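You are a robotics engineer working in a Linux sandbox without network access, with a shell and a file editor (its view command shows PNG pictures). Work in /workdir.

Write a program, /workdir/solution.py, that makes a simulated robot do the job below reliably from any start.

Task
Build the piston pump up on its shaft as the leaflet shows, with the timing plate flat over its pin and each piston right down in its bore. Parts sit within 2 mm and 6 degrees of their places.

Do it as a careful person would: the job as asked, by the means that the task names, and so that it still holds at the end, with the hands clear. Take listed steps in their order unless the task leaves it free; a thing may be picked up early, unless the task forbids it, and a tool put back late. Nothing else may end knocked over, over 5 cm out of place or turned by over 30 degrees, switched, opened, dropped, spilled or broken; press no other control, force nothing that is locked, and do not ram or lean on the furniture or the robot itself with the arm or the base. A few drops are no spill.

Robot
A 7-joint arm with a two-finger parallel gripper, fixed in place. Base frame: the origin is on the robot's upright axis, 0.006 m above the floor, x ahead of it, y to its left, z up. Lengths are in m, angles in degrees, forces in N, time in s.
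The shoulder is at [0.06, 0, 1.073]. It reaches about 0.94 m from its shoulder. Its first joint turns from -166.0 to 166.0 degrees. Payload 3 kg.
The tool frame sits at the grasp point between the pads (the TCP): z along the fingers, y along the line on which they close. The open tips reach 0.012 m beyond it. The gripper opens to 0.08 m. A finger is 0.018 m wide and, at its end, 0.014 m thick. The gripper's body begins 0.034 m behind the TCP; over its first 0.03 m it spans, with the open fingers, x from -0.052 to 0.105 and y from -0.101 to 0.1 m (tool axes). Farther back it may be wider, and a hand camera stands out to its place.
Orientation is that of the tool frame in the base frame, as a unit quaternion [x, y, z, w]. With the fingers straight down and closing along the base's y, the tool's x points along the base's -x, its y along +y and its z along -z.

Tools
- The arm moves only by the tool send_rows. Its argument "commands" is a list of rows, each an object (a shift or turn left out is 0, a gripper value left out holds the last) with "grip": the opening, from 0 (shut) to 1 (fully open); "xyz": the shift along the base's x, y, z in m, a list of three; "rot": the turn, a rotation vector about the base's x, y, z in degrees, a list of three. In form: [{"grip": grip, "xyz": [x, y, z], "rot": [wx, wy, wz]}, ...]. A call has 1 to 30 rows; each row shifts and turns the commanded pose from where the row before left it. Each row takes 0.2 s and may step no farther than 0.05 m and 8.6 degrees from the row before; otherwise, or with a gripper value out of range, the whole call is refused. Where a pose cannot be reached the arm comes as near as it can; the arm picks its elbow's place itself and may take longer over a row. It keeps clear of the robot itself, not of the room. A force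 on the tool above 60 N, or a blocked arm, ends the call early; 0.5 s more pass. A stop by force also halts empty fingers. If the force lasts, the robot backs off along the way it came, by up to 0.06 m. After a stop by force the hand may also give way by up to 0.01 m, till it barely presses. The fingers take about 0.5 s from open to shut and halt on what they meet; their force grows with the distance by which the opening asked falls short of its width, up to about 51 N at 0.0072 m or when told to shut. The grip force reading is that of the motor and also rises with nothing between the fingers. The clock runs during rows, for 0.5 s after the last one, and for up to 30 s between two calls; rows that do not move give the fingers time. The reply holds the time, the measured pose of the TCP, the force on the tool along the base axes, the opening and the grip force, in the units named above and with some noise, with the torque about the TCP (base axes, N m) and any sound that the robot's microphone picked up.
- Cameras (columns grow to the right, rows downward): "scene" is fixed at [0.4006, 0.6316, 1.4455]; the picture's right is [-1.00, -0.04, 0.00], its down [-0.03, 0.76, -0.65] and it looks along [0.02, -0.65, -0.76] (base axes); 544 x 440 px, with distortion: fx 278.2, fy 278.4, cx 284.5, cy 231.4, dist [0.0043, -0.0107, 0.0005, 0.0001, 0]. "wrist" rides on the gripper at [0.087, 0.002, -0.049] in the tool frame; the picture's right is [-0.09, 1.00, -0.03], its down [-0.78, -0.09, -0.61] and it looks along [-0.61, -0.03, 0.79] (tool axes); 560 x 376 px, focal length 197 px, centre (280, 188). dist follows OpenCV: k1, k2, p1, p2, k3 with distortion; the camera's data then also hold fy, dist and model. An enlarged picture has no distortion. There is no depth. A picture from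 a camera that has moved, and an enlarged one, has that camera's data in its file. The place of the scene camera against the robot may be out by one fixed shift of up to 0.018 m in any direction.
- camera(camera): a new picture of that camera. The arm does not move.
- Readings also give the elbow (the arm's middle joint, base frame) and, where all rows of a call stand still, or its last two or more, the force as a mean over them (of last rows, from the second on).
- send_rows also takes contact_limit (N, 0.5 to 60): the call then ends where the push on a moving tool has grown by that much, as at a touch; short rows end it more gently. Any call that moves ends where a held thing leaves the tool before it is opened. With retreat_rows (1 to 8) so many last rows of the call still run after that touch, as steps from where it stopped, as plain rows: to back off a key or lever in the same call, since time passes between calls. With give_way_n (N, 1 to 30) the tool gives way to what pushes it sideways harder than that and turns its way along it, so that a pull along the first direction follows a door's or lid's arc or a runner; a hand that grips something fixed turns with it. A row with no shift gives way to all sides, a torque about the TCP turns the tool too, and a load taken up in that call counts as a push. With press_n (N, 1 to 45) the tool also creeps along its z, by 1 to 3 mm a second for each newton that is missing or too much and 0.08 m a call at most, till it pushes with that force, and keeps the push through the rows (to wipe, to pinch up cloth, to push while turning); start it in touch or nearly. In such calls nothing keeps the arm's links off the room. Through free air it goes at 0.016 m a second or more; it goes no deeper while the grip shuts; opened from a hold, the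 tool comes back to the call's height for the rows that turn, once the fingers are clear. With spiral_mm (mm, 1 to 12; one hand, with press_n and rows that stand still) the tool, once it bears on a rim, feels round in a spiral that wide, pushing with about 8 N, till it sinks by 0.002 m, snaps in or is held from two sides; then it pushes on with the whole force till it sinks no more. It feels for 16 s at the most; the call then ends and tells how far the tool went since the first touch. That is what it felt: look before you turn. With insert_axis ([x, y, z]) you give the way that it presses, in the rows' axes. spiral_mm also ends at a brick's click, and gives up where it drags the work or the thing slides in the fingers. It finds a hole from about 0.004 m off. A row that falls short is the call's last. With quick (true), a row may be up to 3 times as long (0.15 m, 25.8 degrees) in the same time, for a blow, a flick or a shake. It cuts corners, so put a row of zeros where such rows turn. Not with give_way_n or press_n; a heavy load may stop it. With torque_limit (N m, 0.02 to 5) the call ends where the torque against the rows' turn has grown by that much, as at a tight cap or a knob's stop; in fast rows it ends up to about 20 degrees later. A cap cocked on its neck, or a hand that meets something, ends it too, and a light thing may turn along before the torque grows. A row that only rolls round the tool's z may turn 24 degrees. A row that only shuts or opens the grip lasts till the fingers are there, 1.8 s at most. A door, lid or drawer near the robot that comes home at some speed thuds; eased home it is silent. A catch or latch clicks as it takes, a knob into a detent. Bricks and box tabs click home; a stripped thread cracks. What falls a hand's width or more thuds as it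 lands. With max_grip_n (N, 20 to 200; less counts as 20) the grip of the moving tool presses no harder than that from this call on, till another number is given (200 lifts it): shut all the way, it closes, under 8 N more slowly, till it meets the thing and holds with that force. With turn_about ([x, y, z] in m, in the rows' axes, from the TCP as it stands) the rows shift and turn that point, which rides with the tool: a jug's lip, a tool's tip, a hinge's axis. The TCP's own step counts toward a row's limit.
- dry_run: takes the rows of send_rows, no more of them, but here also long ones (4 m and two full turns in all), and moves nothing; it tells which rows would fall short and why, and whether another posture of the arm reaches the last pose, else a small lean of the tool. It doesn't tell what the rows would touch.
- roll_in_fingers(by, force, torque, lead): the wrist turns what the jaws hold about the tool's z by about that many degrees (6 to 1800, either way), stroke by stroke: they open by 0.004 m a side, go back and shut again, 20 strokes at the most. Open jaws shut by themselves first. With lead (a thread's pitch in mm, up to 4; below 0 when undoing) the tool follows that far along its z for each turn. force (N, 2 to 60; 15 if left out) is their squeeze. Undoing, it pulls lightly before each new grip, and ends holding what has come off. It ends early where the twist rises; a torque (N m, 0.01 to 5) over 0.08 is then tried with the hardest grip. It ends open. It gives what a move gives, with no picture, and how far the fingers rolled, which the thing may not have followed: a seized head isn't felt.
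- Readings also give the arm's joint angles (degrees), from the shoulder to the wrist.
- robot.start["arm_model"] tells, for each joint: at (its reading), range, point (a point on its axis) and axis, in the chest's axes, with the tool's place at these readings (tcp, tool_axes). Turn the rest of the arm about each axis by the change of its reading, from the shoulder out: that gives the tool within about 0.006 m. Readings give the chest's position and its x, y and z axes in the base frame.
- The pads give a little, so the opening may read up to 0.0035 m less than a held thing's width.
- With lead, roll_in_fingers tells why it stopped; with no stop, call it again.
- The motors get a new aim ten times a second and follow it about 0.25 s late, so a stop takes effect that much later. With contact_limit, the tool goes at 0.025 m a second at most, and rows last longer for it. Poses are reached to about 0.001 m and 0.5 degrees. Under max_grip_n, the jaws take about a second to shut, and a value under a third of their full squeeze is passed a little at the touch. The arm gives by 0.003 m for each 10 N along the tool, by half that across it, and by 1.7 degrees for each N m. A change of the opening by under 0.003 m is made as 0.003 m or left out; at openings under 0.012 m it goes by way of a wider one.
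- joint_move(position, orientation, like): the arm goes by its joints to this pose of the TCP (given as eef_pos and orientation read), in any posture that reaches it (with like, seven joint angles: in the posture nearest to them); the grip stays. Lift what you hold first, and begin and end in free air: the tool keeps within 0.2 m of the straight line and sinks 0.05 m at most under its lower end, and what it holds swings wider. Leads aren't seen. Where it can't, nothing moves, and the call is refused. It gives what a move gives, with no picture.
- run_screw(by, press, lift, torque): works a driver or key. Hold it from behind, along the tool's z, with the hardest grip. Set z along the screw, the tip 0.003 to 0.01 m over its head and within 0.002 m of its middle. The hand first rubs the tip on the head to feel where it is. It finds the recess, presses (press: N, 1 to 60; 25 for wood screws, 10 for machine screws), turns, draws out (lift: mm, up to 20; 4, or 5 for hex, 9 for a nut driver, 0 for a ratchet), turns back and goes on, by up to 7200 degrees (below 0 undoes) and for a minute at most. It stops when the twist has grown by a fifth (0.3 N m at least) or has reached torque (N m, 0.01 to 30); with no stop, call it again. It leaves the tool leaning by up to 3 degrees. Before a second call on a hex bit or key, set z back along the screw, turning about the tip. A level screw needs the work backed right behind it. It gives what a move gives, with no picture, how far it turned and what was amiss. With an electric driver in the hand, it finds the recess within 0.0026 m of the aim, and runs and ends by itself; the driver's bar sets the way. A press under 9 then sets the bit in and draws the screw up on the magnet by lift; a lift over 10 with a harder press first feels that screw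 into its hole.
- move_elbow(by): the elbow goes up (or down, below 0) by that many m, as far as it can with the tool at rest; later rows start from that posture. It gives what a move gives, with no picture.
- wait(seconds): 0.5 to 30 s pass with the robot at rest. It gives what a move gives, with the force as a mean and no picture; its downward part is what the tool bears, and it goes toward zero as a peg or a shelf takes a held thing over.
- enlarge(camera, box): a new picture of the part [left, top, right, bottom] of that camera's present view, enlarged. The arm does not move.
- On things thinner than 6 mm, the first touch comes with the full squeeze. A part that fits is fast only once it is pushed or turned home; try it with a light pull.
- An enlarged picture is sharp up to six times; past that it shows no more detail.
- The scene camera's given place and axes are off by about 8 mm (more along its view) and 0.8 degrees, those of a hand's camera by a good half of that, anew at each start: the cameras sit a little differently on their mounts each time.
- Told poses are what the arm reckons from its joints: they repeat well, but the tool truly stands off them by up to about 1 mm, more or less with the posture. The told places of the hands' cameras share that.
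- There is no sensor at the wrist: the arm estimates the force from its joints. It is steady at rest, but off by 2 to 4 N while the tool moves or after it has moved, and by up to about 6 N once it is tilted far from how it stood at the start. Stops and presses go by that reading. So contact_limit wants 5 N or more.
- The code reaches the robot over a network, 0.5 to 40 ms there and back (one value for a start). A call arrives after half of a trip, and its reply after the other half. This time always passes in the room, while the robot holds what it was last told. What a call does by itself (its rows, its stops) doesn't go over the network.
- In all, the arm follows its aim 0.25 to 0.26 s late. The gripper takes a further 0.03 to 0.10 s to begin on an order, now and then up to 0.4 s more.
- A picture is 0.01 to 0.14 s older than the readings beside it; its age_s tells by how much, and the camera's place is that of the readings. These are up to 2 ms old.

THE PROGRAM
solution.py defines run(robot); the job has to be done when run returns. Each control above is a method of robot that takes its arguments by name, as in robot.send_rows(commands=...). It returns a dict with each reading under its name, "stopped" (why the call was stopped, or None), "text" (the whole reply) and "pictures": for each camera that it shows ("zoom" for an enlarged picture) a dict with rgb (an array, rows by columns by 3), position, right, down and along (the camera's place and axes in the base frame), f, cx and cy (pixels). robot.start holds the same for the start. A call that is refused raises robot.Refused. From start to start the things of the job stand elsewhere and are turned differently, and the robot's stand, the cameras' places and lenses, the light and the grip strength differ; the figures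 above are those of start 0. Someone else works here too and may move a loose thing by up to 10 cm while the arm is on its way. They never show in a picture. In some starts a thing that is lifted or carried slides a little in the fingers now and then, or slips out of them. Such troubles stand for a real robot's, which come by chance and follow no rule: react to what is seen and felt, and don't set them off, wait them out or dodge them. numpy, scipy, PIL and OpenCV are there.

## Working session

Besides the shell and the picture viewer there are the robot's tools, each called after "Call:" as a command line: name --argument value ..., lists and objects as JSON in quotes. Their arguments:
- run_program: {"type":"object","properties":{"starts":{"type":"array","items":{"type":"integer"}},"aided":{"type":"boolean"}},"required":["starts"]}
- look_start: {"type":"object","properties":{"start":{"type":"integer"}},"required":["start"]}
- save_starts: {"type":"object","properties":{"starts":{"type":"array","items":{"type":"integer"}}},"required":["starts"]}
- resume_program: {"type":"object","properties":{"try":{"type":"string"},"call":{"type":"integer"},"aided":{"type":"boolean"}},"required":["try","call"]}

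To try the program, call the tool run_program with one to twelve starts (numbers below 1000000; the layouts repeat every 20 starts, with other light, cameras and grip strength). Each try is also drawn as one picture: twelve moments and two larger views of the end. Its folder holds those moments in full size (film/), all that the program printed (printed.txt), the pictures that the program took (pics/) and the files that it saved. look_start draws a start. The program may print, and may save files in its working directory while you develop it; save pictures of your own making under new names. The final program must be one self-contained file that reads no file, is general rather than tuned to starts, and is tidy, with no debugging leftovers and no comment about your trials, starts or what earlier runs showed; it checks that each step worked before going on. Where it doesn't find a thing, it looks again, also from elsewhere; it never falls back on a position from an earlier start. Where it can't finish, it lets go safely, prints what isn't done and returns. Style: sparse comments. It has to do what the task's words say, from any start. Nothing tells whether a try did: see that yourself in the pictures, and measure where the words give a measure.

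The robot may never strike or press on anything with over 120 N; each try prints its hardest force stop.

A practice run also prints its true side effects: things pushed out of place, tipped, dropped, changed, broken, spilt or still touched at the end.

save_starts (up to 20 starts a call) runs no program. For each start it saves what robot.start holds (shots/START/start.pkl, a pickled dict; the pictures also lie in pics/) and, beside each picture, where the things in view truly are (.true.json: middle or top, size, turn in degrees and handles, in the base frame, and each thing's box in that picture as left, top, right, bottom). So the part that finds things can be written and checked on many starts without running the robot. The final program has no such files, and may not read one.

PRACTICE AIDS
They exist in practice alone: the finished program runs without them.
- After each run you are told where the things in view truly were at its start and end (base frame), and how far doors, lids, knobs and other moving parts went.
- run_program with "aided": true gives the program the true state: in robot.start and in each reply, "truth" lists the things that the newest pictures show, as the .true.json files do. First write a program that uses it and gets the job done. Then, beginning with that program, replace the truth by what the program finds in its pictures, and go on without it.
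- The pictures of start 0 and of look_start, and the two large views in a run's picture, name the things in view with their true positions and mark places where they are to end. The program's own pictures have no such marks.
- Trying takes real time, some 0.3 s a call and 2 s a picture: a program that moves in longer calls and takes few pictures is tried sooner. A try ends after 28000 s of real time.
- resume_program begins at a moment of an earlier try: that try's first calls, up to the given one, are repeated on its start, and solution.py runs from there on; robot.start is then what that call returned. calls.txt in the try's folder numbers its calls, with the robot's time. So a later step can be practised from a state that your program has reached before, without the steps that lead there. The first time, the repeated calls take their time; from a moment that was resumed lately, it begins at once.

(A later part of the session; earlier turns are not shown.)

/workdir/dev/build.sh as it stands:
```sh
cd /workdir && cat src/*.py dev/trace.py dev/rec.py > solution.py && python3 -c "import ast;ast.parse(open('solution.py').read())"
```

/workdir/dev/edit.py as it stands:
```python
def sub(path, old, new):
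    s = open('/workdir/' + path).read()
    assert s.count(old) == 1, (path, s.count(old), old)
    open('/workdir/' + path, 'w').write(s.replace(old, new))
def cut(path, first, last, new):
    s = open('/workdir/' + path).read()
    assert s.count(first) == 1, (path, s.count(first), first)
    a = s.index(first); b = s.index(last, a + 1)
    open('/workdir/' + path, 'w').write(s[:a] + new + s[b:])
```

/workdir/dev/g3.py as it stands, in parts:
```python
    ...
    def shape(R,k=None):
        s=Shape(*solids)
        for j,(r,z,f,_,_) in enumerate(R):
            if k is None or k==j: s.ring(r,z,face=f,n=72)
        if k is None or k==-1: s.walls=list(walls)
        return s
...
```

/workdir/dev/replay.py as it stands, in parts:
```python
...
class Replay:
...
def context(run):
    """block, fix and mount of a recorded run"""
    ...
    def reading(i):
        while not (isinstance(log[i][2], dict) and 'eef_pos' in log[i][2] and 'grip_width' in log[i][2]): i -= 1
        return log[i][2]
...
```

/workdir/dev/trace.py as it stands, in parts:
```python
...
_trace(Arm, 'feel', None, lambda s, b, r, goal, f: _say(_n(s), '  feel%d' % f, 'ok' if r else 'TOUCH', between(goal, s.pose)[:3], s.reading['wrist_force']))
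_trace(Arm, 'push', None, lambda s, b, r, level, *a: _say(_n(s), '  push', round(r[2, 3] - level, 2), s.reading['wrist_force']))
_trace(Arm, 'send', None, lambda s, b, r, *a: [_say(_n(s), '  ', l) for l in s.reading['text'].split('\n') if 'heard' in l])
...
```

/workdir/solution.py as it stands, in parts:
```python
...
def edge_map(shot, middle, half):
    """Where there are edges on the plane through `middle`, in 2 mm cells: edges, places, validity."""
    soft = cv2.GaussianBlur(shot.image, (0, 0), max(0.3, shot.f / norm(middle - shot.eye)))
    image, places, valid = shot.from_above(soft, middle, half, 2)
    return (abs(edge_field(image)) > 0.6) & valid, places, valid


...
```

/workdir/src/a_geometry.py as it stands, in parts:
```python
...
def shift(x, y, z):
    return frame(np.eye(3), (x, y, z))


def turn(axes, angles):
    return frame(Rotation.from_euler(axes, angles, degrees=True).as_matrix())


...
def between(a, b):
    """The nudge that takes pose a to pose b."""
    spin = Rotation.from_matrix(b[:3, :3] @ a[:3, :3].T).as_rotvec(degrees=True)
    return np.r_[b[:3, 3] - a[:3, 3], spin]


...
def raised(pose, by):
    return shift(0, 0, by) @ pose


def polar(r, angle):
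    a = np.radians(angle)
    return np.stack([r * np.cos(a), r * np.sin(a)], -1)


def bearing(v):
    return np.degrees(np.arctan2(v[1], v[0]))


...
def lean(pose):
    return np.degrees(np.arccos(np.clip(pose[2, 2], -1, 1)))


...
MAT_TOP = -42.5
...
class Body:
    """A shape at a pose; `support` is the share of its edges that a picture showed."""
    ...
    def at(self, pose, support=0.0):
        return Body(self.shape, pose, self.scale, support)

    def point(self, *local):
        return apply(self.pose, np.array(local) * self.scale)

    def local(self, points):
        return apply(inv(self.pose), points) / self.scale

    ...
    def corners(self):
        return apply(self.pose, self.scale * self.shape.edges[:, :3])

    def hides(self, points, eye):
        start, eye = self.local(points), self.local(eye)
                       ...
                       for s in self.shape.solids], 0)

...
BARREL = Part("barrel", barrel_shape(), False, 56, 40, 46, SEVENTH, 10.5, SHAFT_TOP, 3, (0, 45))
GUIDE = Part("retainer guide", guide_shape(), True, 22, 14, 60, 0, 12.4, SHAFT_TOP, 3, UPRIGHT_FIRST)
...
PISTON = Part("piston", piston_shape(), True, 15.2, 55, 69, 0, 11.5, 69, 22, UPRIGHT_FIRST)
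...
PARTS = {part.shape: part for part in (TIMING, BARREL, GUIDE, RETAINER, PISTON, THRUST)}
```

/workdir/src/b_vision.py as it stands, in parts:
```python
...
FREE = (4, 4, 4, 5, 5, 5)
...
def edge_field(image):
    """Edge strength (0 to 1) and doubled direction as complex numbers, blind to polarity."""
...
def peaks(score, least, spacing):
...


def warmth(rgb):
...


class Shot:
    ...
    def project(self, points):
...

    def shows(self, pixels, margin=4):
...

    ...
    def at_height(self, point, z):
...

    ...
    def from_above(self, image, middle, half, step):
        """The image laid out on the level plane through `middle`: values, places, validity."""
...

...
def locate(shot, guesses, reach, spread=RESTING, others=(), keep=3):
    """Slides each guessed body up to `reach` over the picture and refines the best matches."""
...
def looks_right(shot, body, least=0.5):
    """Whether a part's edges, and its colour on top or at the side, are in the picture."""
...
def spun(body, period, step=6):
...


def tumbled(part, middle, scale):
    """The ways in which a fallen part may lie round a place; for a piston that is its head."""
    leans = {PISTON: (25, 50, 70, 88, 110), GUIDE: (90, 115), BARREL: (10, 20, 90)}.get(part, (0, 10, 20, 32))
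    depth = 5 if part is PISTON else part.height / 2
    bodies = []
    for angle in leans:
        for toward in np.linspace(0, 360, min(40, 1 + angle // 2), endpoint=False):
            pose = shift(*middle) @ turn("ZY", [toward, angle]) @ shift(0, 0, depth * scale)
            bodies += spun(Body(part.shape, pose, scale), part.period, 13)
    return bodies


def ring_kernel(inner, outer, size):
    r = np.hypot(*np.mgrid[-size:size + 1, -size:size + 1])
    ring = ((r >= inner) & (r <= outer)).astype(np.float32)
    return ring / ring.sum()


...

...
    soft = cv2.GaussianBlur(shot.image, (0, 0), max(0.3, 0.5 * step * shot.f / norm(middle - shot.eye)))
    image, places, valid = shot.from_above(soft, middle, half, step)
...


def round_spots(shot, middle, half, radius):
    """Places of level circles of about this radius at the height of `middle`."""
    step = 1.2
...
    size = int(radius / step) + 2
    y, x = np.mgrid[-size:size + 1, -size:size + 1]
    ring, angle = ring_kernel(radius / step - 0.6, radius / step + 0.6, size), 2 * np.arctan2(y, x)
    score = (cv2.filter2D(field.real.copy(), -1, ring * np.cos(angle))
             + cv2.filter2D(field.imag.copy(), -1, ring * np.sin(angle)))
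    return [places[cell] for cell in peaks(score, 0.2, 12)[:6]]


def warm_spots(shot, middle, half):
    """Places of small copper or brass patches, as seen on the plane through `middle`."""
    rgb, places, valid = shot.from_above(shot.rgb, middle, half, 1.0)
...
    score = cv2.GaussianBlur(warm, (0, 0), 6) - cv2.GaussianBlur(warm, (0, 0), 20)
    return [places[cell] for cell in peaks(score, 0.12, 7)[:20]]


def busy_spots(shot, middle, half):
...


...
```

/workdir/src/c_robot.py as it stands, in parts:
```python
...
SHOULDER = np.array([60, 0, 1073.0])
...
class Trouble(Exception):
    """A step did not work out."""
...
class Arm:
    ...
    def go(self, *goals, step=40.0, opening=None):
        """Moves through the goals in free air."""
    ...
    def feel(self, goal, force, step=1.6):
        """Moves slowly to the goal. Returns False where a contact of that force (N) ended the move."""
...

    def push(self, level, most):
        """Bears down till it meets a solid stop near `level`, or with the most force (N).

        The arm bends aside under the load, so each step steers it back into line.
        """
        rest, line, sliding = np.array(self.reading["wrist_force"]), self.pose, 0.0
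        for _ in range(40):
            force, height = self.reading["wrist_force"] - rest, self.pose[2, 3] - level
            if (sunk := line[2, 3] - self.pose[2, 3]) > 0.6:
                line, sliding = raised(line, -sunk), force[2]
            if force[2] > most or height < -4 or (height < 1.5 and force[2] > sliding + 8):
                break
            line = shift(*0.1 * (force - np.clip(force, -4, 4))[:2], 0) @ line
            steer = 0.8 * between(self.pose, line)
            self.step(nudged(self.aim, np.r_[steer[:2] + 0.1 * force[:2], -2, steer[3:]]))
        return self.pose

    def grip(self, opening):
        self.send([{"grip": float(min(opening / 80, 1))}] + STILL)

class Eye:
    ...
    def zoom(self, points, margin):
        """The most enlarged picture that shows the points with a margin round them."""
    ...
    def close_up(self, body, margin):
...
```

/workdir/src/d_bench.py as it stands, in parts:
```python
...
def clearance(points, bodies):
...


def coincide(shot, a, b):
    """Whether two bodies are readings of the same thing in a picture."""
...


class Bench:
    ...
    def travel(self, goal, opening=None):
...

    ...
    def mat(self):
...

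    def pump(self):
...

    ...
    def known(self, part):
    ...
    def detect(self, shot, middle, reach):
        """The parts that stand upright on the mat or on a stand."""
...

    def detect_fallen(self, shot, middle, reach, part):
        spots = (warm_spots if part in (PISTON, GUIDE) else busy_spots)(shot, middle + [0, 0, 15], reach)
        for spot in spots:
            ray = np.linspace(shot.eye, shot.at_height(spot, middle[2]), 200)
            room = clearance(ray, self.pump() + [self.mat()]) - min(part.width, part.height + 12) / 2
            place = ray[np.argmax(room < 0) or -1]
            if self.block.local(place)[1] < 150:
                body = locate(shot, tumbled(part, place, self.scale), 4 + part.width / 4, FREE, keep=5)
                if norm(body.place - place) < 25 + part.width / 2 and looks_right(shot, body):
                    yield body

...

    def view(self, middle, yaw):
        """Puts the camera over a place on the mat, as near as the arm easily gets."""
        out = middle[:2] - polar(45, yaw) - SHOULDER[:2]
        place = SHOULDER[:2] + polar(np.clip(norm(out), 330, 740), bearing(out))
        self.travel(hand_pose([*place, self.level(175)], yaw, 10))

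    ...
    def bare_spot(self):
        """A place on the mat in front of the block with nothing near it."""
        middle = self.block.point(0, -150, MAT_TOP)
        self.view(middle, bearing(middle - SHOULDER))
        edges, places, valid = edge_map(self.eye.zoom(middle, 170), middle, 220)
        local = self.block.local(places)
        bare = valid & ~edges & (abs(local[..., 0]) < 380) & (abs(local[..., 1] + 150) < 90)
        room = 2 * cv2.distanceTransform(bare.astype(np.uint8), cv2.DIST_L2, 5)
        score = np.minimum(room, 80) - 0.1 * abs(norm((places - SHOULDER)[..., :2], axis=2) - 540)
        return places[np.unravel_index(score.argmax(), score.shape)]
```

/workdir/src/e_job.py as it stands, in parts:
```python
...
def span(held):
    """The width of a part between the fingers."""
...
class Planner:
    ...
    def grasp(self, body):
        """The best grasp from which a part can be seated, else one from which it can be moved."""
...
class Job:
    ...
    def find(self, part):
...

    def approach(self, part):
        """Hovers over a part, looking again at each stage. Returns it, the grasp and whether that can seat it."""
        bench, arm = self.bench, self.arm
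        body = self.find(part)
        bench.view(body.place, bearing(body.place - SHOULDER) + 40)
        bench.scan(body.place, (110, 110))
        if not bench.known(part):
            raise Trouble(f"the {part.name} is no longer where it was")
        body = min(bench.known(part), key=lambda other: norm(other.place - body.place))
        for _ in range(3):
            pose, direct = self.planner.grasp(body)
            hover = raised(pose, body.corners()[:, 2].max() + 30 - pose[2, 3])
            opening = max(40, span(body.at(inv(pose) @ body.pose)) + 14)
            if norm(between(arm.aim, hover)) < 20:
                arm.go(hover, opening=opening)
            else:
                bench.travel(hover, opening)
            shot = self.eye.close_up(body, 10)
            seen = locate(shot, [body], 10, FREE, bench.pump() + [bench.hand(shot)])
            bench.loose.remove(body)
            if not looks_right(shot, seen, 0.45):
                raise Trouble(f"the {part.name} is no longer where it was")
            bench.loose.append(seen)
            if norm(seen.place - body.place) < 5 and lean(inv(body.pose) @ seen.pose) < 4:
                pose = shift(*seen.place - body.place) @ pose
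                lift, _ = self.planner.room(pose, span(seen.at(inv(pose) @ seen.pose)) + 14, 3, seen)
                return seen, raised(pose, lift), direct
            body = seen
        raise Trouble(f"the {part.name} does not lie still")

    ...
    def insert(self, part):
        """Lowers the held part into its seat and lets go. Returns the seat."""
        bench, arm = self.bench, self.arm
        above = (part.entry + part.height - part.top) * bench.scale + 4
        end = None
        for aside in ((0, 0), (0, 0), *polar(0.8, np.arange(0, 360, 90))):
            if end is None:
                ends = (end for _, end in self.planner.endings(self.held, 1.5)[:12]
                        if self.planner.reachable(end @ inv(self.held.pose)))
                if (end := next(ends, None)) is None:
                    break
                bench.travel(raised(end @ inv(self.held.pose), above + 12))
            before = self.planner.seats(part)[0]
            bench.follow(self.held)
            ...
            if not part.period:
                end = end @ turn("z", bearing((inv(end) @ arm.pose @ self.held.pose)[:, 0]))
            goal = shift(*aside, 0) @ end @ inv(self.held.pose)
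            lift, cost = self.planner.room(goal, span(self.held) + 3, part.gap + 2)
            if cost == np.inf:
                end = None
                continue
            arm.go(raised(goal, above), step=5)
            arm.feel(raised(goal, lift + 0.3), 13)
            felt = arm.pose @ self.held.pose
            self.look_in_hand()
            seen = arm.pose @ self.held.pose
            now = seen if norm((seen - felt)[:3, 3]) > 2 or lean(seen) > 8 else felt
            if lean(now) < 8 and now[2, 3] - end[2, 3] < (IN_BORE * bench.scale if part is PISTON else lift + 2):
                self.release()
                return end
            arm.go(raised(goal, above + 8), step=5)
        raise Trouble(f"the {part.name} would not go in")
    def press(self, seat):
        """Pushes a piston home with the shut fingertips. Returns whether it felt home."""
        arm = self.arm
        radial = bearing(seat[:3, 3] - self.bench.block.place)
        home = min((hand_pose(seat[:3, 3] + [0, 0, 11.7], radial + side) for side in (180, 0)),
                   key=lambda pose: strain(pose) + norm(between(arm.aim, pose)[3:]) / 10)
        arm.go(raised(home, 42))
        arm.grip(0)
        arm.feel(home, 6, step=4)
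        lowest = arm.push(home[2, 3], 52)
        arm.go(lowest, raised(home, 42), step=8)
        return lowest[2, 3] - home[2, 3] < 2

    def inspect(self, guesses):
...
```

View /workdir/dev/m.png

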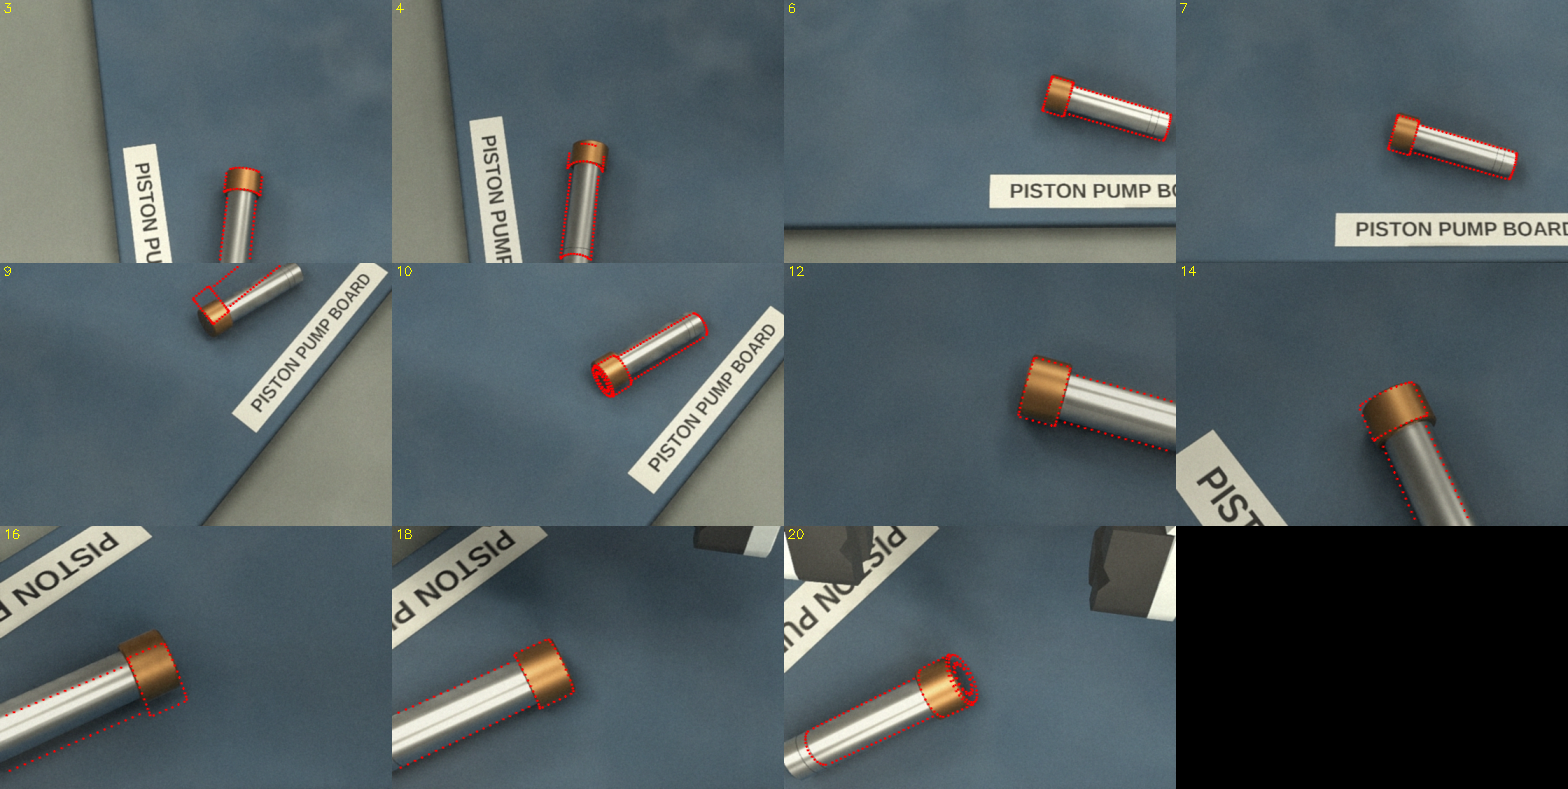

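```bash
cd /workdir && python3 - <<'E'
exec(open('/workdir/dev/edit.py').read())
V='src/b_vision.py'
s=open(V).read()
s=s[:s.index('def round_spots')]+'''def level_edges(shot, middle, half, step):
    """The edge field on the level plane through `middle`, with its places and validity."""
    soft = cv2.GaussianBlur(shot.image, (0, 0), max(0.3, 0.5 * step * shot.f / norm(middle - shot.eye)))
    image, places, valid = shot.from_above(soft, middle, half, step)
    return edge_field(image) * valid, places, valid


def round_spots(shot, middle, half, radius):
    """Places of level circles of about this radius at the height of `middle`."""
    step = 1.2
    field, places, _ = level_edges(shot, middle, half, step)
    size = int(radius / step) + 2
    y, x = np.mgrid[-size:size + 1, -size:size + 1]
    ring, angle = ring_kernel(radius / step - 0.6, radius / step + 0.6, size), 2 * np.arctan2(y, x)
    score = (cv2.filter2D(field.real.copy(), -1, ring * np.cos(angle))
             + cv2.filter2D(field.imag.copy(), -1, ring * np.sin(angle)))
    return [places[cell] for cell in peaks(score, 0.2, 12)[:6]]


def warm_spots(shot, middle, half):
    """Places of small copper or brass patches, as seen on the plane through `middle`."""
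    rgb, places, valid = shot.from_above(shot.rgb, middle, half, 1.0)
    red = 5 * (rgb[..., 1] - rgb[..., 2]) < rgb[..., 0] - rgb[..., 2]
    warm = (valid & ~red) * np.clip((warmth(rgb) - 0.1) / 0.1, 0, 1)
    score = cv2.GaussianBlur(warm, (0, 0), 6) - cv2.GaussianBlur(warm, (0, 0), 20)
    return [places[cell] for cell in peaks(score, 0.12, 7)[:20]]


def busy_spots(shot, middle, half):
    field, places, _ = level_edges(shot, middle, half, 2)
    score = cv2.GaussianBlur((abs(field) > 0.6).astype(np.float32), (0, 0), 10)
    return [places[cell] for cell in peaks(score, 0.12, 8)[:16]]


def stem_of(shot, head):
    """The level direction in which a bundle of lines, a shiny stem, leaves a piston's head; else None."""
    half, step = 48, 0.6
    field = level_edges(shot, head, half, step)[0]
    ways = np.exp(1j * np.radians(np.arange(360)))
    strip = np.add.outer(np.arange(8, 44), 1j * np.arange(-6, 6.1, step)).ravel()
    cells = np.round((half * (1 + 1j) + np.outer(ways, strip)) / step)
    score = -(field[cells.imag.astype(int), cells.real.astype(int)].mean(1) / ways ** 2).real
    way = ways[score.argmax()]
    stem_of.score = score.max()
    return np.array([way.real, way.imag, 0]) if score.max() > 0.15 else None


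def fallen_piston(sights, scale):
    """The piston that suits these sights (eye, head, stem); what they leave open is taken as level."""
    level = np.diag([0, 0, 0.004])
    weight, total, planes = level.copy(), level @ sights[0][1], level.copy()
    for eye, head, stem in sights:
        ray = (head - eye) / norm(head - eye)
        across, normal = np.eye(3) - np.outer(ray, ray), np.cross(ray, stem)
        weight, total, planes = weight + across, total + across @ head, planes + np.outer(normal, normal)
    axis = np.linalg.eigh(planes)[1][:, 0]
    axis *= -np.sign(np.cross(ray, axis) @ normal)
    pose = shift(*np.linalg.solve(weight, total)) @ turn("ZY", [bearing(axis), np.degrees(np.arccos(axis[2]))])
    return Body(PISTON.shape, pose @ shift(0, 0, 5 * scale), scale)


'''
open(V,'w').write(s)
E
cat > dev/t6.py <<'E'
exec(open('/workdir/dev/replay.py').read())
for run,ids,near in (('019_start4',None,(381,367)),('016_start4',(231,233),(350,372))):
    log,block,shot,hand=context(run); S={}
    for i in ids or [i for i,l in enumerate(log) if l[0]=='enlarge']:
        s=shot(i)
        for spot in warm_spots(s,np.r_[near,762.1],300):
            st=stem_of(s,spot); print(i,spot[:2],None if st is None else round(bearing(st)),'%.2f'%stem_of.score,end=' | ')
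            if norm(spot[:2]-near)<10: S[i]=(s.eye,spot,st)
    print()
    for pair in ((4,),(4,7),(4,10),(7,10),(12,16),(4,7,10),(231,233)):
        if pair[0] in S:
            b=fallen_piston([S[i] for i in pair],block.scale); print(pair,round(norm(S[pair[0]][0]-S[pair[-1]][0])),b.point(0,0,-5),b.point(0,0,-27.5),round(lean(b.pose)))
for i in (681,705,731,29,30,32,33,35,36):
    if log[i][0]!='enlarge': continue
    s=shot(i); m=s.at_height(s.eye+s.ray(s.size/2),762)
    for spot in warm_spots(s,m,300): stem_of(s,spot); print(i,block.local(spot)[:2].round(),'%.2f'%stem_of.score,end=' | ')
E
python3 dev/t6.py
```

```text
3 [378. 369.] -53 0.34 | 4 [379. 369.] -53 0.45 | 6 [381. 368.] -53 0.49 | 7 [381. 368.] -53 0.49 | 9 [382. 366.] -53 0.51 | 10 [382. 366.] -53 0.50 | 12 [381. 368.] -53 0.33 | 14 [379. 369.] -53 0.26 | 16 [379. 367.] -40 0.37 | 18 [379. 367.] -43 0.39 | 20 [381. 367.] -53 0.45 | 
(4,) 0 [379.  369.  762.1] [392.01 351.74 762.1 ] 90
(4, 7) 159 [379.99 367.45 765.31] [393.   350.19 765.31] 90
(4, 10) 226 [380.04 366.8  766.68] [393.05 349.54 766.68] 90
(7, 10) 106 [379.33 366.16 767.38] [392.34 348.89 767.38] 90
(12, 16) 151 [380.1  367.28 764.26] [394.78 352.17 759.4 ] 77
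(4, 7, 10) 226 [379.93 366.76 766.38] [392.94 349.5  766.38] 90
231 [351. 373.] 12 0.45 | 233 [523. 620.] None 0.05 | 233 [621. 443.] None 0.06 | 233 [507. 512.] None 0.13 | 233 [348. 372.] 11 0.46 | 
(231, 233) 160 [350.28 370.48 767.02] [371.21 375.55 765.19] 85
681 [ 559. -128.] 0.24 | 681 [ 792. -205.] 0.18 | 681 [ 759. -204.] 0.14 | 681 [ 561. -206.] 0.18 | 681 [ 724. -206.] 0.16 | 681 [ 687. -168.] 0.06 | 705 [ 649. -243.] 0.23 | 705 [ 604. -239.] 0.19 | 705 [ 565. -234.] 0.27 | 705 [ 764. -157.] 0.19 | 705 [ 815. -215.] 0.24 | 705 [ 792. -229.] 0.34 | 705 [ 709. -229.] 0.30 | 705 [ 740. -230.] 0.33 | 731 [ 661. -260.] 0.15 | 731 [ 617. -255.] 0.12 | 731 [ 576. -260.] 0.15 | 731 [ 816. -232.] 0.32 | 731 [ 744. -139.] 0.18 | 731 [ 566. -233.] 0.31 | 731 [ 747. -233.] 0.32 | 29 [ 210. -143.] 0.26 | 29 [ 135. -193.] 0.04 | 29 [ 312. -170.] -0.00 | 29 [ 555. -109.] 0.25 | 29 [547. -11.] 0.38 | 29 [557. -25.] 0.21 | 30 [216.  12.] 0.09 | 30 [161.  12.] 0.08 | 30 [294.  48.] 0.30 | 30 [113.  11.] 0.12 | 32 [ 243. -144.] 0.20 | 32 [ 167. -193.] -0.01 | 32 [-158.  -49.] 0.10 | 32 [245.   3.] 0.23 | 33 [247.  12.] 0.10 | 33 [139.  13.] 0.04 | 33 [192.  10.] 0.10 | 35 [-280.  -82.] -0.00 | 35 [-149.  -39.] 0.10 | 36 [-174.   -9.] 0.05 | 36 [-151.  -40.] 0.06 | 36 [-273.  -81.] 0.05 | 
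```

```bash
cd /workdir && python3 - <<'E'
exec(open('/workdir/dev/edit.py').read())
V='src/b_vision.py'; B='src/d_bench.py'; J='src/e_job.py'; R='src/c_robot.py'; T='dev/trace.py'
sub(V,'    stem_of.score = score.max()\n','')
sub(V,'score.max() > 0.15','score.max() > 0.25')
cut(V,'def tumbled(','def ring_kernel','''def tumbled(part, middle, scale):
    """The ways in which a fallen part may lie round a place."""
    bodies = []
    for angle in {GUIDE: (0, 25, 90, 115), BARREL: (0, 10, 20, 90)}.get(part, (0, 10, 20, 32)):
        for toward in np.linspace(0, 360, min(40, 1 + angle // 2), endpoint=False):
            pose = shift(*middle) @ turn("ZY", [toward, angle]) @ shift(0, 0, scale * part.height / 2)
            bodies += spun(Body(part.shape, pose, scale), part.period, 13)
    return bodies


''')
cut(B,'    def detect_fallen','    def view','''    def detect_fallen(self, shot, middle, reach, part, upright):
        """Looks closer at whatever the upright parts and the pump do not account for."""
        small = part in (PISTON, GUIDE)
        solids = upright + self.pump() + [self.mat()]
        accounted = [body for body in upright + self.fitted if PARTS[body.shape].warm or not small]
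        for spot in (warm_spots if small else busy_spots)(shot, middle + [0, 0, 15], reach):
            ray = np.linspace(shot.eye, shot.at_height(spot, middle[2] - 10), 400)
            gaps = clearance(ray, solids)
            place = ray[np.argmax(gaps < 0.5)]
            if clearance(place[None], accounted)[0] < 2:
                continue
            place = shot.at_height(place, place[2] + min(part.width - 1, part.height + 10) / 2)
            x, y, _ = self.block.local(place)
            if abs(x) > 470 or not -330 < y < 115:
                continue
            close = self.eye.zoom(place, 55)
            if part is not PISTON:
                body = locate(close, tumbled(part, place, self.scale), 4 + part.width / 4, FREE, keep=5)
                if norm(body.place - place) < 25 + part.width / 2 and looks_right(close, body):
                    yield body
            elif (stem := stem_of(close, place)) is not None:
                yield fallen_piston([(close.eye, place, stem)], self.scale)

    def scan(self, middle, half, fallen=None):
        """Brings the list of loose parts up to date round a place on the mat."""
        middle = np.r_[middle[:2], self.level(MAT_TOP)]
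        shot = self.eye.zoom([middle + self.block.pose[:3, :3] @ [x, y, z] for x in (-half[0], half[0])
                              for y in (-half[1], half[1]) for z in (0, 55)], 0)
        found, reach = [], 1.2 * norm(half)

        def admit(bodies):
            for body in sorted(bodies, key=lambda body: (0.35 - body.support) * np.sqrt(len(body.shape.edges))):
                if not any(coincide(shot, body, other) for other in found + self.fitted[4:]):
                    found.append(body)

        admit(self.detect(shot, middle, reach))
        screens = found + [self.hand(shot)] + self.pump()
        for old in self.loose:
            if any(norm(old.place - new.place) < 10 for new in found):
                continue
            in_view = shot.shows(shot.project(old.place), 25) and not any(
                body.hides(old.place[None], shot.eye)[0] for body in screens)
            if not in_view or (lean(old.pose) < 40 and locate(shot, [old], 4, FREE, screens).support > 0.45):
                found.append(old)
        if fallen:
            admit(self.detect_fallen(shot, middle, reach, fallen, list(found)))
        self.loose = found

    def size_up(self, piston):
        """Measures a fallen piston from both its sides."""
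        head, sights = piston.point(0, 0, -5), []
        self.loose.remove(piston)
        for side in polar(90, bearing(piston.pose[:, 2]) + np.array([-90, 90])):
            self.view(head[:2] + side, bearing(head - SHOULDER) + 40)
            shot = self.eye.zoom(head, 60)
            for spot in sorted(warm_spots(shot, head, 40), key=lambda spot: norm(spot - head))[:1]:
                if (stem := stem_of(shot, spot)) is not None:
                    sights.append((shot.eye, spot, stem))
        if not sights:
            raise Trouble("the piston is no longer where it was")
        piston = fallen_piston(sights, self.scale)
        # Its lit side makes the head seem higher than it is.
        piston.pose = raised(piston.pose, -3.5)
        head, on_mat = piston.point(0, 0, -5), self.level(MAT_TOP + PISTON.width / 2)
        if abs(head[2] - on_mat) < 5 and abs(lean(piston.pose) - 88) < 9:
            piston.pose = (shift(*head[:2], on_mat) @ turn("ZY", [bearing(piston.pose[:, 2]), 88])
                           @ shift(0, 0, 5 * self.scale))
        self.loose.append(piston)
        return piston

''')
sub(B,'''        edges, places, valid = edge_map(self.eye.zoom(middle, 170), middle, 220)''','''        edges, places, valid = level_edges(self.eye.zoom(middle, 170), middle, 220, 2)''')
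sub(B,'valid & ~edges &','valid & (abs(edges) < 0.6) &')
cut(J,'    def approach(self, part):','            shot = self.eye.close_up(body, 10)','''    def hover(self, body):
        """Plans a grasp and brings the hand over it. Returns it and whether the part can be seated from it."""
        pose, direct = self.planner.grasp(body)
        over = raised(pose, body.corners()[:, 2].max() + 30 - pose[2, 3])
        opening = max(40, span(body.at(inv(pose) @ body.pose)) + 14)
        if norm(between(self.arm.aim, over)) < 20:
            self.arm.go(over, opening=opening)
        else:
            self.bench.travel(over, opening)
        return pose, direct

    def approach(self, part):
        """Hovers over a part, looking again at each stage. Returns it and what `hover` gave."""
        bench = self.bench
        body = self.find(part)
        bench.view(body.place, bearing(body.place - SHOULDER) + 40)
        bench.scan(body.place, (110, 110), part if lean(body.pose) > 6 else None)
        if not bench.known(part):
            raise Trouble(f"the {part.name} is no longer where it was")
        body = min(bench.known(part), key=lambda other: norm(other.place - body.place))
        if part is PISTON and lean(body.pose) > 40:
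            body = bench.size_up(body)
            return body, *self.hover(body)
        for _ in range(3):
            pose, direct = self.hover(body)
''')
sub(R,'''    def push(self, level, most):
        """Bears down till it meets a solid stop near `level`, or with the most force (N).
''','''    def push(self, level, beyond, most):
        """Bears down with the `most` force (N), till it is `beyond` a level or meets a solid stop near it.
''')
sub(R,'height < -4 or','height < -beyond or')
sub(R,'''steer[3:]]))
        return self.pose
''','''steer[3:]]))
        lowest = self.pose
        self.go(lowest, step=8)
        return lowest[2, 3] - level
''')
sub(J,'''        lowest = arm.push(home[2, 3], 52)
        arm.go(lowest, raised(home, 42), step=8)
        return lowest[2, 3] - home[2, 3] < 2
''','''        proud = arm.push(home[2, 3], 4, 52)
        arm.go(raised(home, 42), step=10)
        return proud < 2
''')
sub(J,'for aside in ((0, 0), (0, 0), *polar(0.8, np.arange(0, 360, 90))):','for attempt, aside in enumerate(((0, 0), (0, 0), *polar(0.8, np.arange(0, 360, 120)))):')
sub(J,'''            arm.feel(raised(goal, lift + 0.3), 13)
''','''            deep = goal[2, 3] + (max(lift + 4, 26 * bench.scale) if part is PISTON else lift + 1)
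            if not arm.feel(raised(goal, lift + 0.3), 13) and (attempt or part is PISTON) and arm.pose[2, 3] > deep:
                arm.push(deep, 0, 26 + 4 * attempt)
''')
sub(T,"round(r[2, 3] - level, 2), s.reading['wrist_force']","round(r, 2), a, '%.0f' % max(l[2]['wrist_force'][2] for l in s.robot.log[-3:] if isinstance(l[2], dict) and 'wrist_force' in l[2])")
E
cat > dev/sum.sh <<'E'
for r in "$@"; do echo "== $r: $(grep -c FITTED $r/trace.txt) fitted; $(grep -c feel13 $r/trace.txt) insertions; pushes: $(grep ' push ' $r/trace.txt | awk '{printf "%s%.1f@%s ", ($4=="(0,"?"h":""), $3, $NF}')"; grep "TROUBLE\|PUT DOWN\|heard\|FAULT" $r/trace.txt | cut -c1-100 | head -${N:-12}; done
E
sh dev/build.sh
```

```text
(no output)
```

Call:
run_program --starts '[4,13,14,15,16,17]'

```text
start 4: the program ran to its end; ended at 154 s after 105 calls; force stops 0; side effects: pp valve was dropped, not set down; picture: runs/020_start4/film.png
truly, at the start (base frame, m): timing plate middle [0.365, 0.57, 0.766], turned 5.0 degrees; piston barrel middle [0.308, 0.385, 0.775], turned 62.0 degrees; retainer guide middle [0.241, 0.595, 0.762], turned 56.0 degrees; retainer plate middle [0.286, 0.625, 0.765], turned -24.0 degrees; thrust plate middle [0.742, 0.249, 0.767], turned -86.0 degrees; slipper piston middle [0.597, 0.415, 0.782], turned -35.0 degrees; slipper piston middle [0.633, 0.389, 0.782], turned -35.0 degrees; slipper piston middle [0.669, 0.364, 0.782], turned -35.0 degrees; slipper piston middle [0.737, 0.35, 0.782], turned 42.0 degrees; slipper piston middle [0.52, 0.265, 0.782], turned 1.0 degrees; slipper piston middle [0.593, 0.263, 0.782], turned -152.0 degrees; slipper piston middle [0.648, 0.198, 0.782], turned 71.0 degrees; piston pump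 board middle [0.458, 0.435, 0.761], turned -35.0 degrees; port block middle [0.506, 0.505, 0.815], turned -35.0 degrees
truly, at the end (base frame, m): timing plate middle [0.555, 0.595, 0.751], turned -44.0 degrees; piston barrel middle [0.308, 0.385, 0.775], turned 62.0 degrees; retainer guide middle [0.241, 0.595, 0.762], turned 56.0 degrees; retainer plate middle [0.286, 0.625, 0.765], turned -24.0 degrees; thrust plate middle [0.742, 0.249, 0.767], turned -86.0 degrees; slipper piston middle [0.597, 0.415, 0.782], turned -35.0 degrees; slipper piston middle [0.633, 0.389, 0.782], turned -35.0 degrees; slipper piston middle [0.669, 0.364, 0.782], turned -35.0 degrees; slipper piston middle [0.737, 0.35, 0.782], turned 42.0 degrees; slipper piston middle [0.52, 0.265, 0.782], turned 1.0 degrees; slipper piston middle [0.593, 0.263, 0.782], turned -152.0 degrees; slipper piston middle [0.648, 0.198, 0.782], turned 71.0 degrees; port block middle [0.506, 0.505, 0.815], turned -35.0 degrees; leaflet middle [0.64, 0.707, 0.881], turned -43.0 degrees; piston pump board middle [0.458, 0.435, 0.761], turned -35.0 degrees
stopped in row 15: the held thing left the tool; the commanded pose is now the measured one
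there is no way to take the timing plate
there is no way to take the timing plate
there is no way to take the timing plate
there is no way to take the timing plate
there is no way to take the timing plate
there is no way to take the timing plate
there is no way to take the timing plate
Not fitted: timing plate, barrel, retainer guide, retainer plate, piston, piston, piston, piston, piston, piston, piston, thrust plate

start 13: the program ran to its end; ended at 565 s after 447 calls; force stops 0; side effects: none; picture: runs/020_start13/film.png
truly, at the start (base frame, m): timing plate middle [0.543, 0.442, 0.763], turned -13.0 degrees; piston barrel middle [0.41, 0.351, 0.772], turned 139.0 degrees; retainer guide middle [0.551, 0.239, 0.759], turned -90.0 degrees; retainer plate middle [0.485, 0.52, 0.762], turned -42.0 degrees; thrust plate middle [0.791, 0.015, 0.764], turned -53.0 degrees; slipper piston middle [0.717, 0.219, 0.779], turned -53.0 degrees; slipper piston middle [0.743, 0.183, 0.779], turned -53.0 degrees; slipper piston middle [0.739, 0.137, 0.779], turned 44.0 degrees; slipper piston middle [0.746, 0.106, 0.779], turned 112.0 degrees; slipper piston middle [0.581, 0.102, 0.779], turned 151.0 degrees; slipper piston middle [0.648, 0.086, 0.779], turned 55.0 degrees; slipper piston middle [0.7, -0.024, 0.779], turned -15.0 degrees; piston pump board middle [0.59, 0.283, 0.758], turned -53.0 degrees; port block middle [0.658, 0.334, 0.812], turned -53.0 degrees
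truly, at the end (base frame, m): timing plate middle [0.659, 0.334, 0.796], turned -53.0 degrees; piston barrel middle [0.659, 0.334, 0.818], turned 101.0 degrees; retainer plate middle [0.66, 0.334, 0.847], turned -54.0 degrees; thrust plate middle [0.659, 0.334, 0.864], turned -29.0 degrees; slipper piston middle [0.645, 0.346, 0.833], turned 20.0 degrees; slipper piston middle [0.667, 0.317, 0.833], turned 69.0 degrees; slipper piston middle [0.641, 0.331, 0.833], turned 74.0 degrees; slipper piston middle [0.651, 0.318, 0.833], turned 65.0 degrees; port block middle [0.659, 0.334, 0.812], turned -53.0 degrees; piston pump board middle [0.59, 0.283, 0.758], turned -53.0 degrees; leaflet middle [0.831, 0.454, 0.877], turned -56.0 degrees

start 14: the program ran to its end; ended at 1000 s after 923 calls; force stops 0; side effects: none; picture: runs/020_start14/film.png
truly, at the start (base frame, m): timing plate middle [0.515, 0.369, 0.758], turned -15.0 degrees; piston barrel middle [0.345, 0.444, 0.767], turned 13.0 degrees; retainer guide middle [0.473, 0.212, 0.755], turned 47.0 degrees; retainer plate middle [0.461, 0.446, 0.757], turned -44.0 degrees; thrust plate middle [0.734, -0.06, 0.759], turned 31.0 degrees; slipper piston middle [0.674, 0.15, 0.774], turned -55.0 degrees; slipper piston middle [0.699, 0.114, 0.774], turned -55.0 degrees; slipper piston middle [0.723, 0.079, 0.774], turned -55.0 degrees; slipper piston middle [0.772, 0.02, 0.774], turned -60.0 degrees; slipper piston middle [0.583, 0.036, 0.774], turned -171.0 degrees; slipper piston middle [0.635, 0.027, 0.774], turned 113.0 degrees; slipper piston middle [0.66, -0.009, 0.774], turned 128.0 degrees
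truly, at the end (base frame, m): timing plate middle [0.621, 0.262, 0.79], turned -55.0 degrees; piston barrel middle [0.622, 0.262, 0.812], turned -3.0 degrees; retainer plate middle [0.622, 0.262, 0.84], turned -54.0 degrees; thrust plate middle [0.734, -0.06, 0.759], turned 31.0 degrees; slipper piston middle [0.674, 0.15, 0.774], turned -55.0 degrees; slipper piston middle [0.699, 0.114, 0.774], turned -55.0 degrees; slipper piston middle [0.629, 0.246, 0.826], turned 7.0 degrees; slipper piston middle [0.623, 0.28, 0.826], turned -18.0 degrees; slipper piston middle [0.614, 0.247, 0.826], turned -152.0 degrees; slipper piston middle [0.639, 0.257, 0.826], turned 111.0 degrees; slipper piston middle [0.637, 0.273, 0.826], turned 123.0 degrees; piston pump board middle [0.554, 0.215, 0.754], turned -55.0 degrees; port block middle [0.622, 0.262, 0.806], turned -55.0 degrees; leaflet middle [0.889, 0.354, 0.873], turned -54.0 degrees
the retainer guide is no longer where it was
the retainer guide is no longer where it was
the piston is no longer where it was
the piston is no longer where it was
the piston is no longer where it was
the piston was not found
the piston is no longer where it was
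the piston was not found
the piston was not found
the piston was not found
the piston is no longer where it was
the piston is no longer where it was
Not fitted: piston, piston, thrust plate

start 15: the program ran to its end; ended at 713 s after 490 calls; force stops 0; side effects: none; picture: runs/020_start15/film.png
truly, at the start (base frame, m): timing plate middle [0.404, 0.407, 0.752], turned 3.0 degrees; piston barrel middle [0.372, 0.287, 0.761], turned 37.0 degrees; retainer guide middle [0.382, 0.191, 0.748], turned 144.0 degrees; retainer plate middle [0.325, 0.466, 0.751], turned -26.0 degrees; thrust plate middle [0.755, 0.054, 0.753], turned 159.0 degrees; slipper piston middle [0.637, 0.238, 0.768], turned -37.0 degrees; slipper piston middle [0.674, 0.21, 0.768], turned -37.0 degrees; slipper piston middle [0.64, 0.162, 0.768], turned -110.0 degrees; slipper piston middle [0.777, 0.122, 0.768], turned 179.0 degrees; slipper piston middle [0.602, 0.128, 0.768], turned 176.0 degrees; slipper piston middle [0.632, 0.079, 0.768], turned -77.0 degrees; slipper piston middle [0.679, 0.127, 0.768], turned 52.0 degrees
truly, at the end (base frame, m): timing plate middle [0.548, 0.335, 0.785], turned -37.0 degrees; piston barrel middle [0.548, 0.335, 0.808], turned 14.0 degrees; retainer plate middle [0.548, 0.334, 0.838], turned -37.0 degrees; thrust plate middle [0.548, 0.334, 0.854], turned -175.0 degrees; slipper piston middle [0.56, 0.32, 0.823], turned 30.0 degrees; slipper piston middle [0.545, 0.316, 0.823], turned -50.0 degrees; slipper piston middle [0.531, 0.326, 0.823], turned -45.0 degrees; port block middle [0.548, 0.334, 0.802], turned -37.0 degrees; piston pump board middle [0.495, 0.264, 0.747], turned -37.0 degrees; leaflet middle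 [0.623, 0.521, 0.866], turned -35.0 degrees
stopped in row 9: the held thing left the tool; the commanded pose is now the measured one
stopped in row 9: the held thing left the tool; the commanded pose is now the measured one

start 16: the program ran to its end; ended at 582 s after 390 calls; force stops 0; side effects: none; picture: runs/020_start16/film.png
truly, at the start (base frame, m): timing plate middle [0.589, 0.392, 0.759], turned -9.0 degrees; piston barrel middle [0.506, 0.206, 0.768], turned 111.0 degrees; retainer guide middle [0.433, 0.367, 0.756], turned 175.0 degrees; retainer plate middle [0.527, 0.464, 0.759], turned -38.0 degrees; thrust plate middle [0.863, -0.011, 0.76], turned -49.0 degrees; slipper piston middle [0.776, 0.184, 0.775], turned -49.0 degrees; slipper piston middle [0.805, 0.151, 0.775], turned -49.0 degrees; slipper piston middle [0.834, 0.118, 0.775], turned -49.0 degrees; slipper piston middle [0.844, 0.063, 0.775], turned -55.0 degrees; slipper piston middle [0.684, 0.044, 0.775], turned -154.0 degrees; slipper piston middle [0.708, 0.058, 0.775], turned 13.0 degrees; slipper piston middle [0.761, -0.057, 0.775], turned 60.0 degrees
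truly, at the end (base frame, m): timing plate middle [0.711, 0.293, 0.792], turned -49.0 degrees; piston barrel middle [0.711, 0.294, 0.814], turned 157.0 degrees; retainer plate middle [0.711, 0.294, 0.843], turned -49.0 degrees; thrust plate middle [0.711, 0.294, 0.859], turned -149.0 degrees; slipper piston middle [0.72, 0.277, 0.829], turned -21.0 degrees; slipper piston middle [0.696, 0.304, 0.829], turned -48.0 degrees; slipper piston middle [0.693, 0.289, 0.829], turned -179.0 degrees; slipper piston middle [0.704, 0.277, 0.829], turned -126.0 degrees; port block middle [0.71, 0.294, 0.808], turned -49.0 degrees; piston pump board middle [0.647, 0.238, 0.755], turned -49.0 degrees; leaflet middle [0.847, 0.541, 0.874], turned -67.0 degrees
stopped in row 6: the held thing left the tool; the commanded pose is now the measured one

start 17: the program ran to its end; ended at 514 s after 374 calls; force stops 0; side effects: none; picture: runs/020_start17/film.png
truly, at the start (base frame, m): timing plate middle [0.403, 0.486, 0.751], turned 9.0 degrees; piston barrel middle [0.166, 0.395, 0.76], turned -172.0 degrees; retainer guide middle [0.514, 0.281, 0.747], turned -45.0 degrees; retainer plate middle [0.321, 0.536, 0.75], turned -20.0 degrees; thrust plate middle [0.789, 0.184, 0.752], turned -31.0 degrees; slipper piston middle [0.645, 0.345, 0.767], turned -31.0 degrees; slipper piston middle [0.649, 0.29, 0.767], turned -114.0 degrees; slipper piston middle [0.762, 0.318, 0.767], turned -67.0 degrees; slipper piston middle [0.721, 0.26, 0.767], turned -82.0 degrees; slipper piston middle [0.594, 0.241, 0.767], turned -128.0 degrees; slipper piston middle [0.64, 0.196, 0.767], turned 172.0 degrees; slipper piston middle [0.697, 0.118, 0.767],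 turned -108.0 degrees; piston pump board middle [0.505, 0.357, 0.746], turned -31.0 degrees; port block middle [0.549, 0.429, 0.8], turned -31.0 degrees
truly, at the end (base frame, m): timing plate middle [0.549, 0.43, 0.784], turned -31.0 degrees; piston barrel middle [0.55, 0.43, 0.806], turned 174.0 degrees; retainer plate middle [0.55, 0.43, 0.835], turned -32.0 degrees; thrust plate middle [0.549, 0.43, 0.851], turned -11.0 degrees; slipper piston middle [0.563, 0.417, 0.821], turned 28.0 degrees; slipper piston middle [0.534, 0.42, 0.821], turned -177.0 degrees; slipper piston middle [0.548, 0.411, 0.821], turned -108.0 degrees; port block middle [0.549, 0.43, 0.8], turned -31.0 degrees; piston pump board middle [0.505, 0.357, 0.746], turned -31.0 degrees; leaflet middle [0.596, 0.696, 0.866], turned -38.0 degrees
```

```bash
cd /workdir; N=4 sh dev/sum.sh runs/020_*; head -12 runs/020_start4/trace.txt | cut -c1-150; grep "survey" runs/020_start14/trace.txt | head -5 | cut -c1-150; grep "APPROACH" runs/020_start14/trace.txt | cut -c1-60 | tr '\n' ' '
```

```text
== runs/020_start13: 12 fitted; 12 insertions; pushes: 0.2@22 0.3@23 0.6@21 0.4@19 0.3@24 0.4@18 0.4@24 
== runs/020_start14: 9 fitted; 9 insertions; pushes: 0.6@10 0.6@15 0.7@11 0.4@16 0.8@13 
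#96 TROUBLE the retainer guide is no longer where it was [456. 170. 950.  67.  10.  -0.]
#110 TROUBLE the retainer guide is no longer where it was [476. 214. 794.  35.  38.  -0.]
#357 TROUBLE the piston is no longer where it was [572. 215. 951.  66.  10.   0.]
#379 TROUBLE the piston is no longer where it was [745.  28. 950.  44.  10.   0.]
== runs/020_start15: 12 fitted; 12 insertions; pushes: 0.2@22 0.4@18 0.2@15 0.2@15 0.4@18 0.3@14 0.4@21 
#267 TROUBLE stopped in row 9: the held thing left the tool; the commanded pose is now the measured 
#284 TROUBLE stopped in row 9: the held thing left the tool; the commanded pose is now the measured 
#409 PUT DOWN
== runs/020_start16: 12 fitted; 14 insertions; pushes: -0.1@14 -0.2@14 -0.2@11 -0.2@12 -0.2@11 -0.1@13 -0.2@12 
#73 TROUBLE stopped in row 6: the held thing left the tool; the commanded pose is now the measured o
== runs/020_start17: 12 fitted; 12 insertions; pushes: 0.0@13 -0.1@12 -0.1@16 -0.2@14 -0.1@14 -0.1@15 0.2@14 
== runs/020_start4: 0 fitted; 0 insertions; pushes: 
#51 TROUBLE stopped in row 15: the held thing left the tool; the commanded pose is now the measured 
#61 TROUBLE there is no way to take the timing plate [556. 549. 964.  90.  10.   0.]
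#68 TROUBLE there is no way to take the timing plate [556. 549. 964.  90.  10.  -0.]
#75 TROUBLE there is no way to take the timing plate [555. 550. 963.  90.  10.   0.]
block [506.92 504.65 795.65] -34.96 0.9611 [-0.92  3.81 -6.38  0.05  0.23 -0.08]
#39 survey timi 0.70 reta 0.67 guid 0.69 barr 0.82 pist 0.54 pist 0.52 pist 0.51 pist 0.65 thru 0.72 pist 0.70 pist 0.63
#44 APPROACH timi(365,570,768 l0 0.73) [363. 570. 776. 185.  45.  -0.] True
#46   feel6 ok [ 0.11 -0.38  0.12] [0.2, 0.0, -3.1]
#49   feel22 ok [ 0.41 -0.18 -0.34] [0.1, -0.3, -3.2]
#51 TROUBLE stopped in row 15: the held thing left the tool; the commanded pose is now the measured one [506. 506. 902. 145.  45.  -1.]
#56   follow [-0.04  0.07 -0.01] sup 0.84
#57   inspect timi [  -0.92   -7.22   13.68   -7.6    16.41 -168.12] sup 0.16
#61 TROUBLE there is no way to take the timing plate [556. 549. 964.  90.  10.   0.]
#65   follow [ 0.16 -0.02  0.01] sup 0.83
#66   inspect timi [  -0.01   -3.86   40.03    3.4    -6.45 -178.08] sup 0.11
#68 TROUBLE there is no way to take the timing plate [556. 549. 964.  90.  10.  -0.]
#39 survey barr 0.73 timi 0.63 reta 0.55 guid 0.57 pist 0.54 thru 0.70 pist 0.62
#73 survey barr 0.72 reta 0.56 guid 0.56 pist 0.51 thru 0.69 pist 0.60
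#295 survey thru 0.70
#317 survey thru 0.79
#353 survey thru 0.80 pist 0.00
#45 APPROACH timi(514,368,760 l0 0.67) [513. 369. 768. 165.  #78 APPROACH barr(345,444,784 l0 0.63) [345. 444. 787. 103.  #117 APPROACH guid(473,212,760 l0 0.63) [473. 212. 761.  77. #137 APPROACH reta(461,445,758 l0 0.60) [461. 446. 763.  97. #157 APPROACH pist(771,20,798 l0 0.61) [772.  20. 800.  44.  #188 APPROACH pist(635,26,798 l0 0.52) [635.  27. 799. -13.  #221 APPROACH pist(582,35,798 l0 0.57) [583.  36. 799.  43.  #251 APPROACH pist(659,-8,798 l0 0.60) [660.  -9. 800.  39.  #466 APPROACH pist(723,79,798 l0 0.58) [723.  79. 800.  51.  
```

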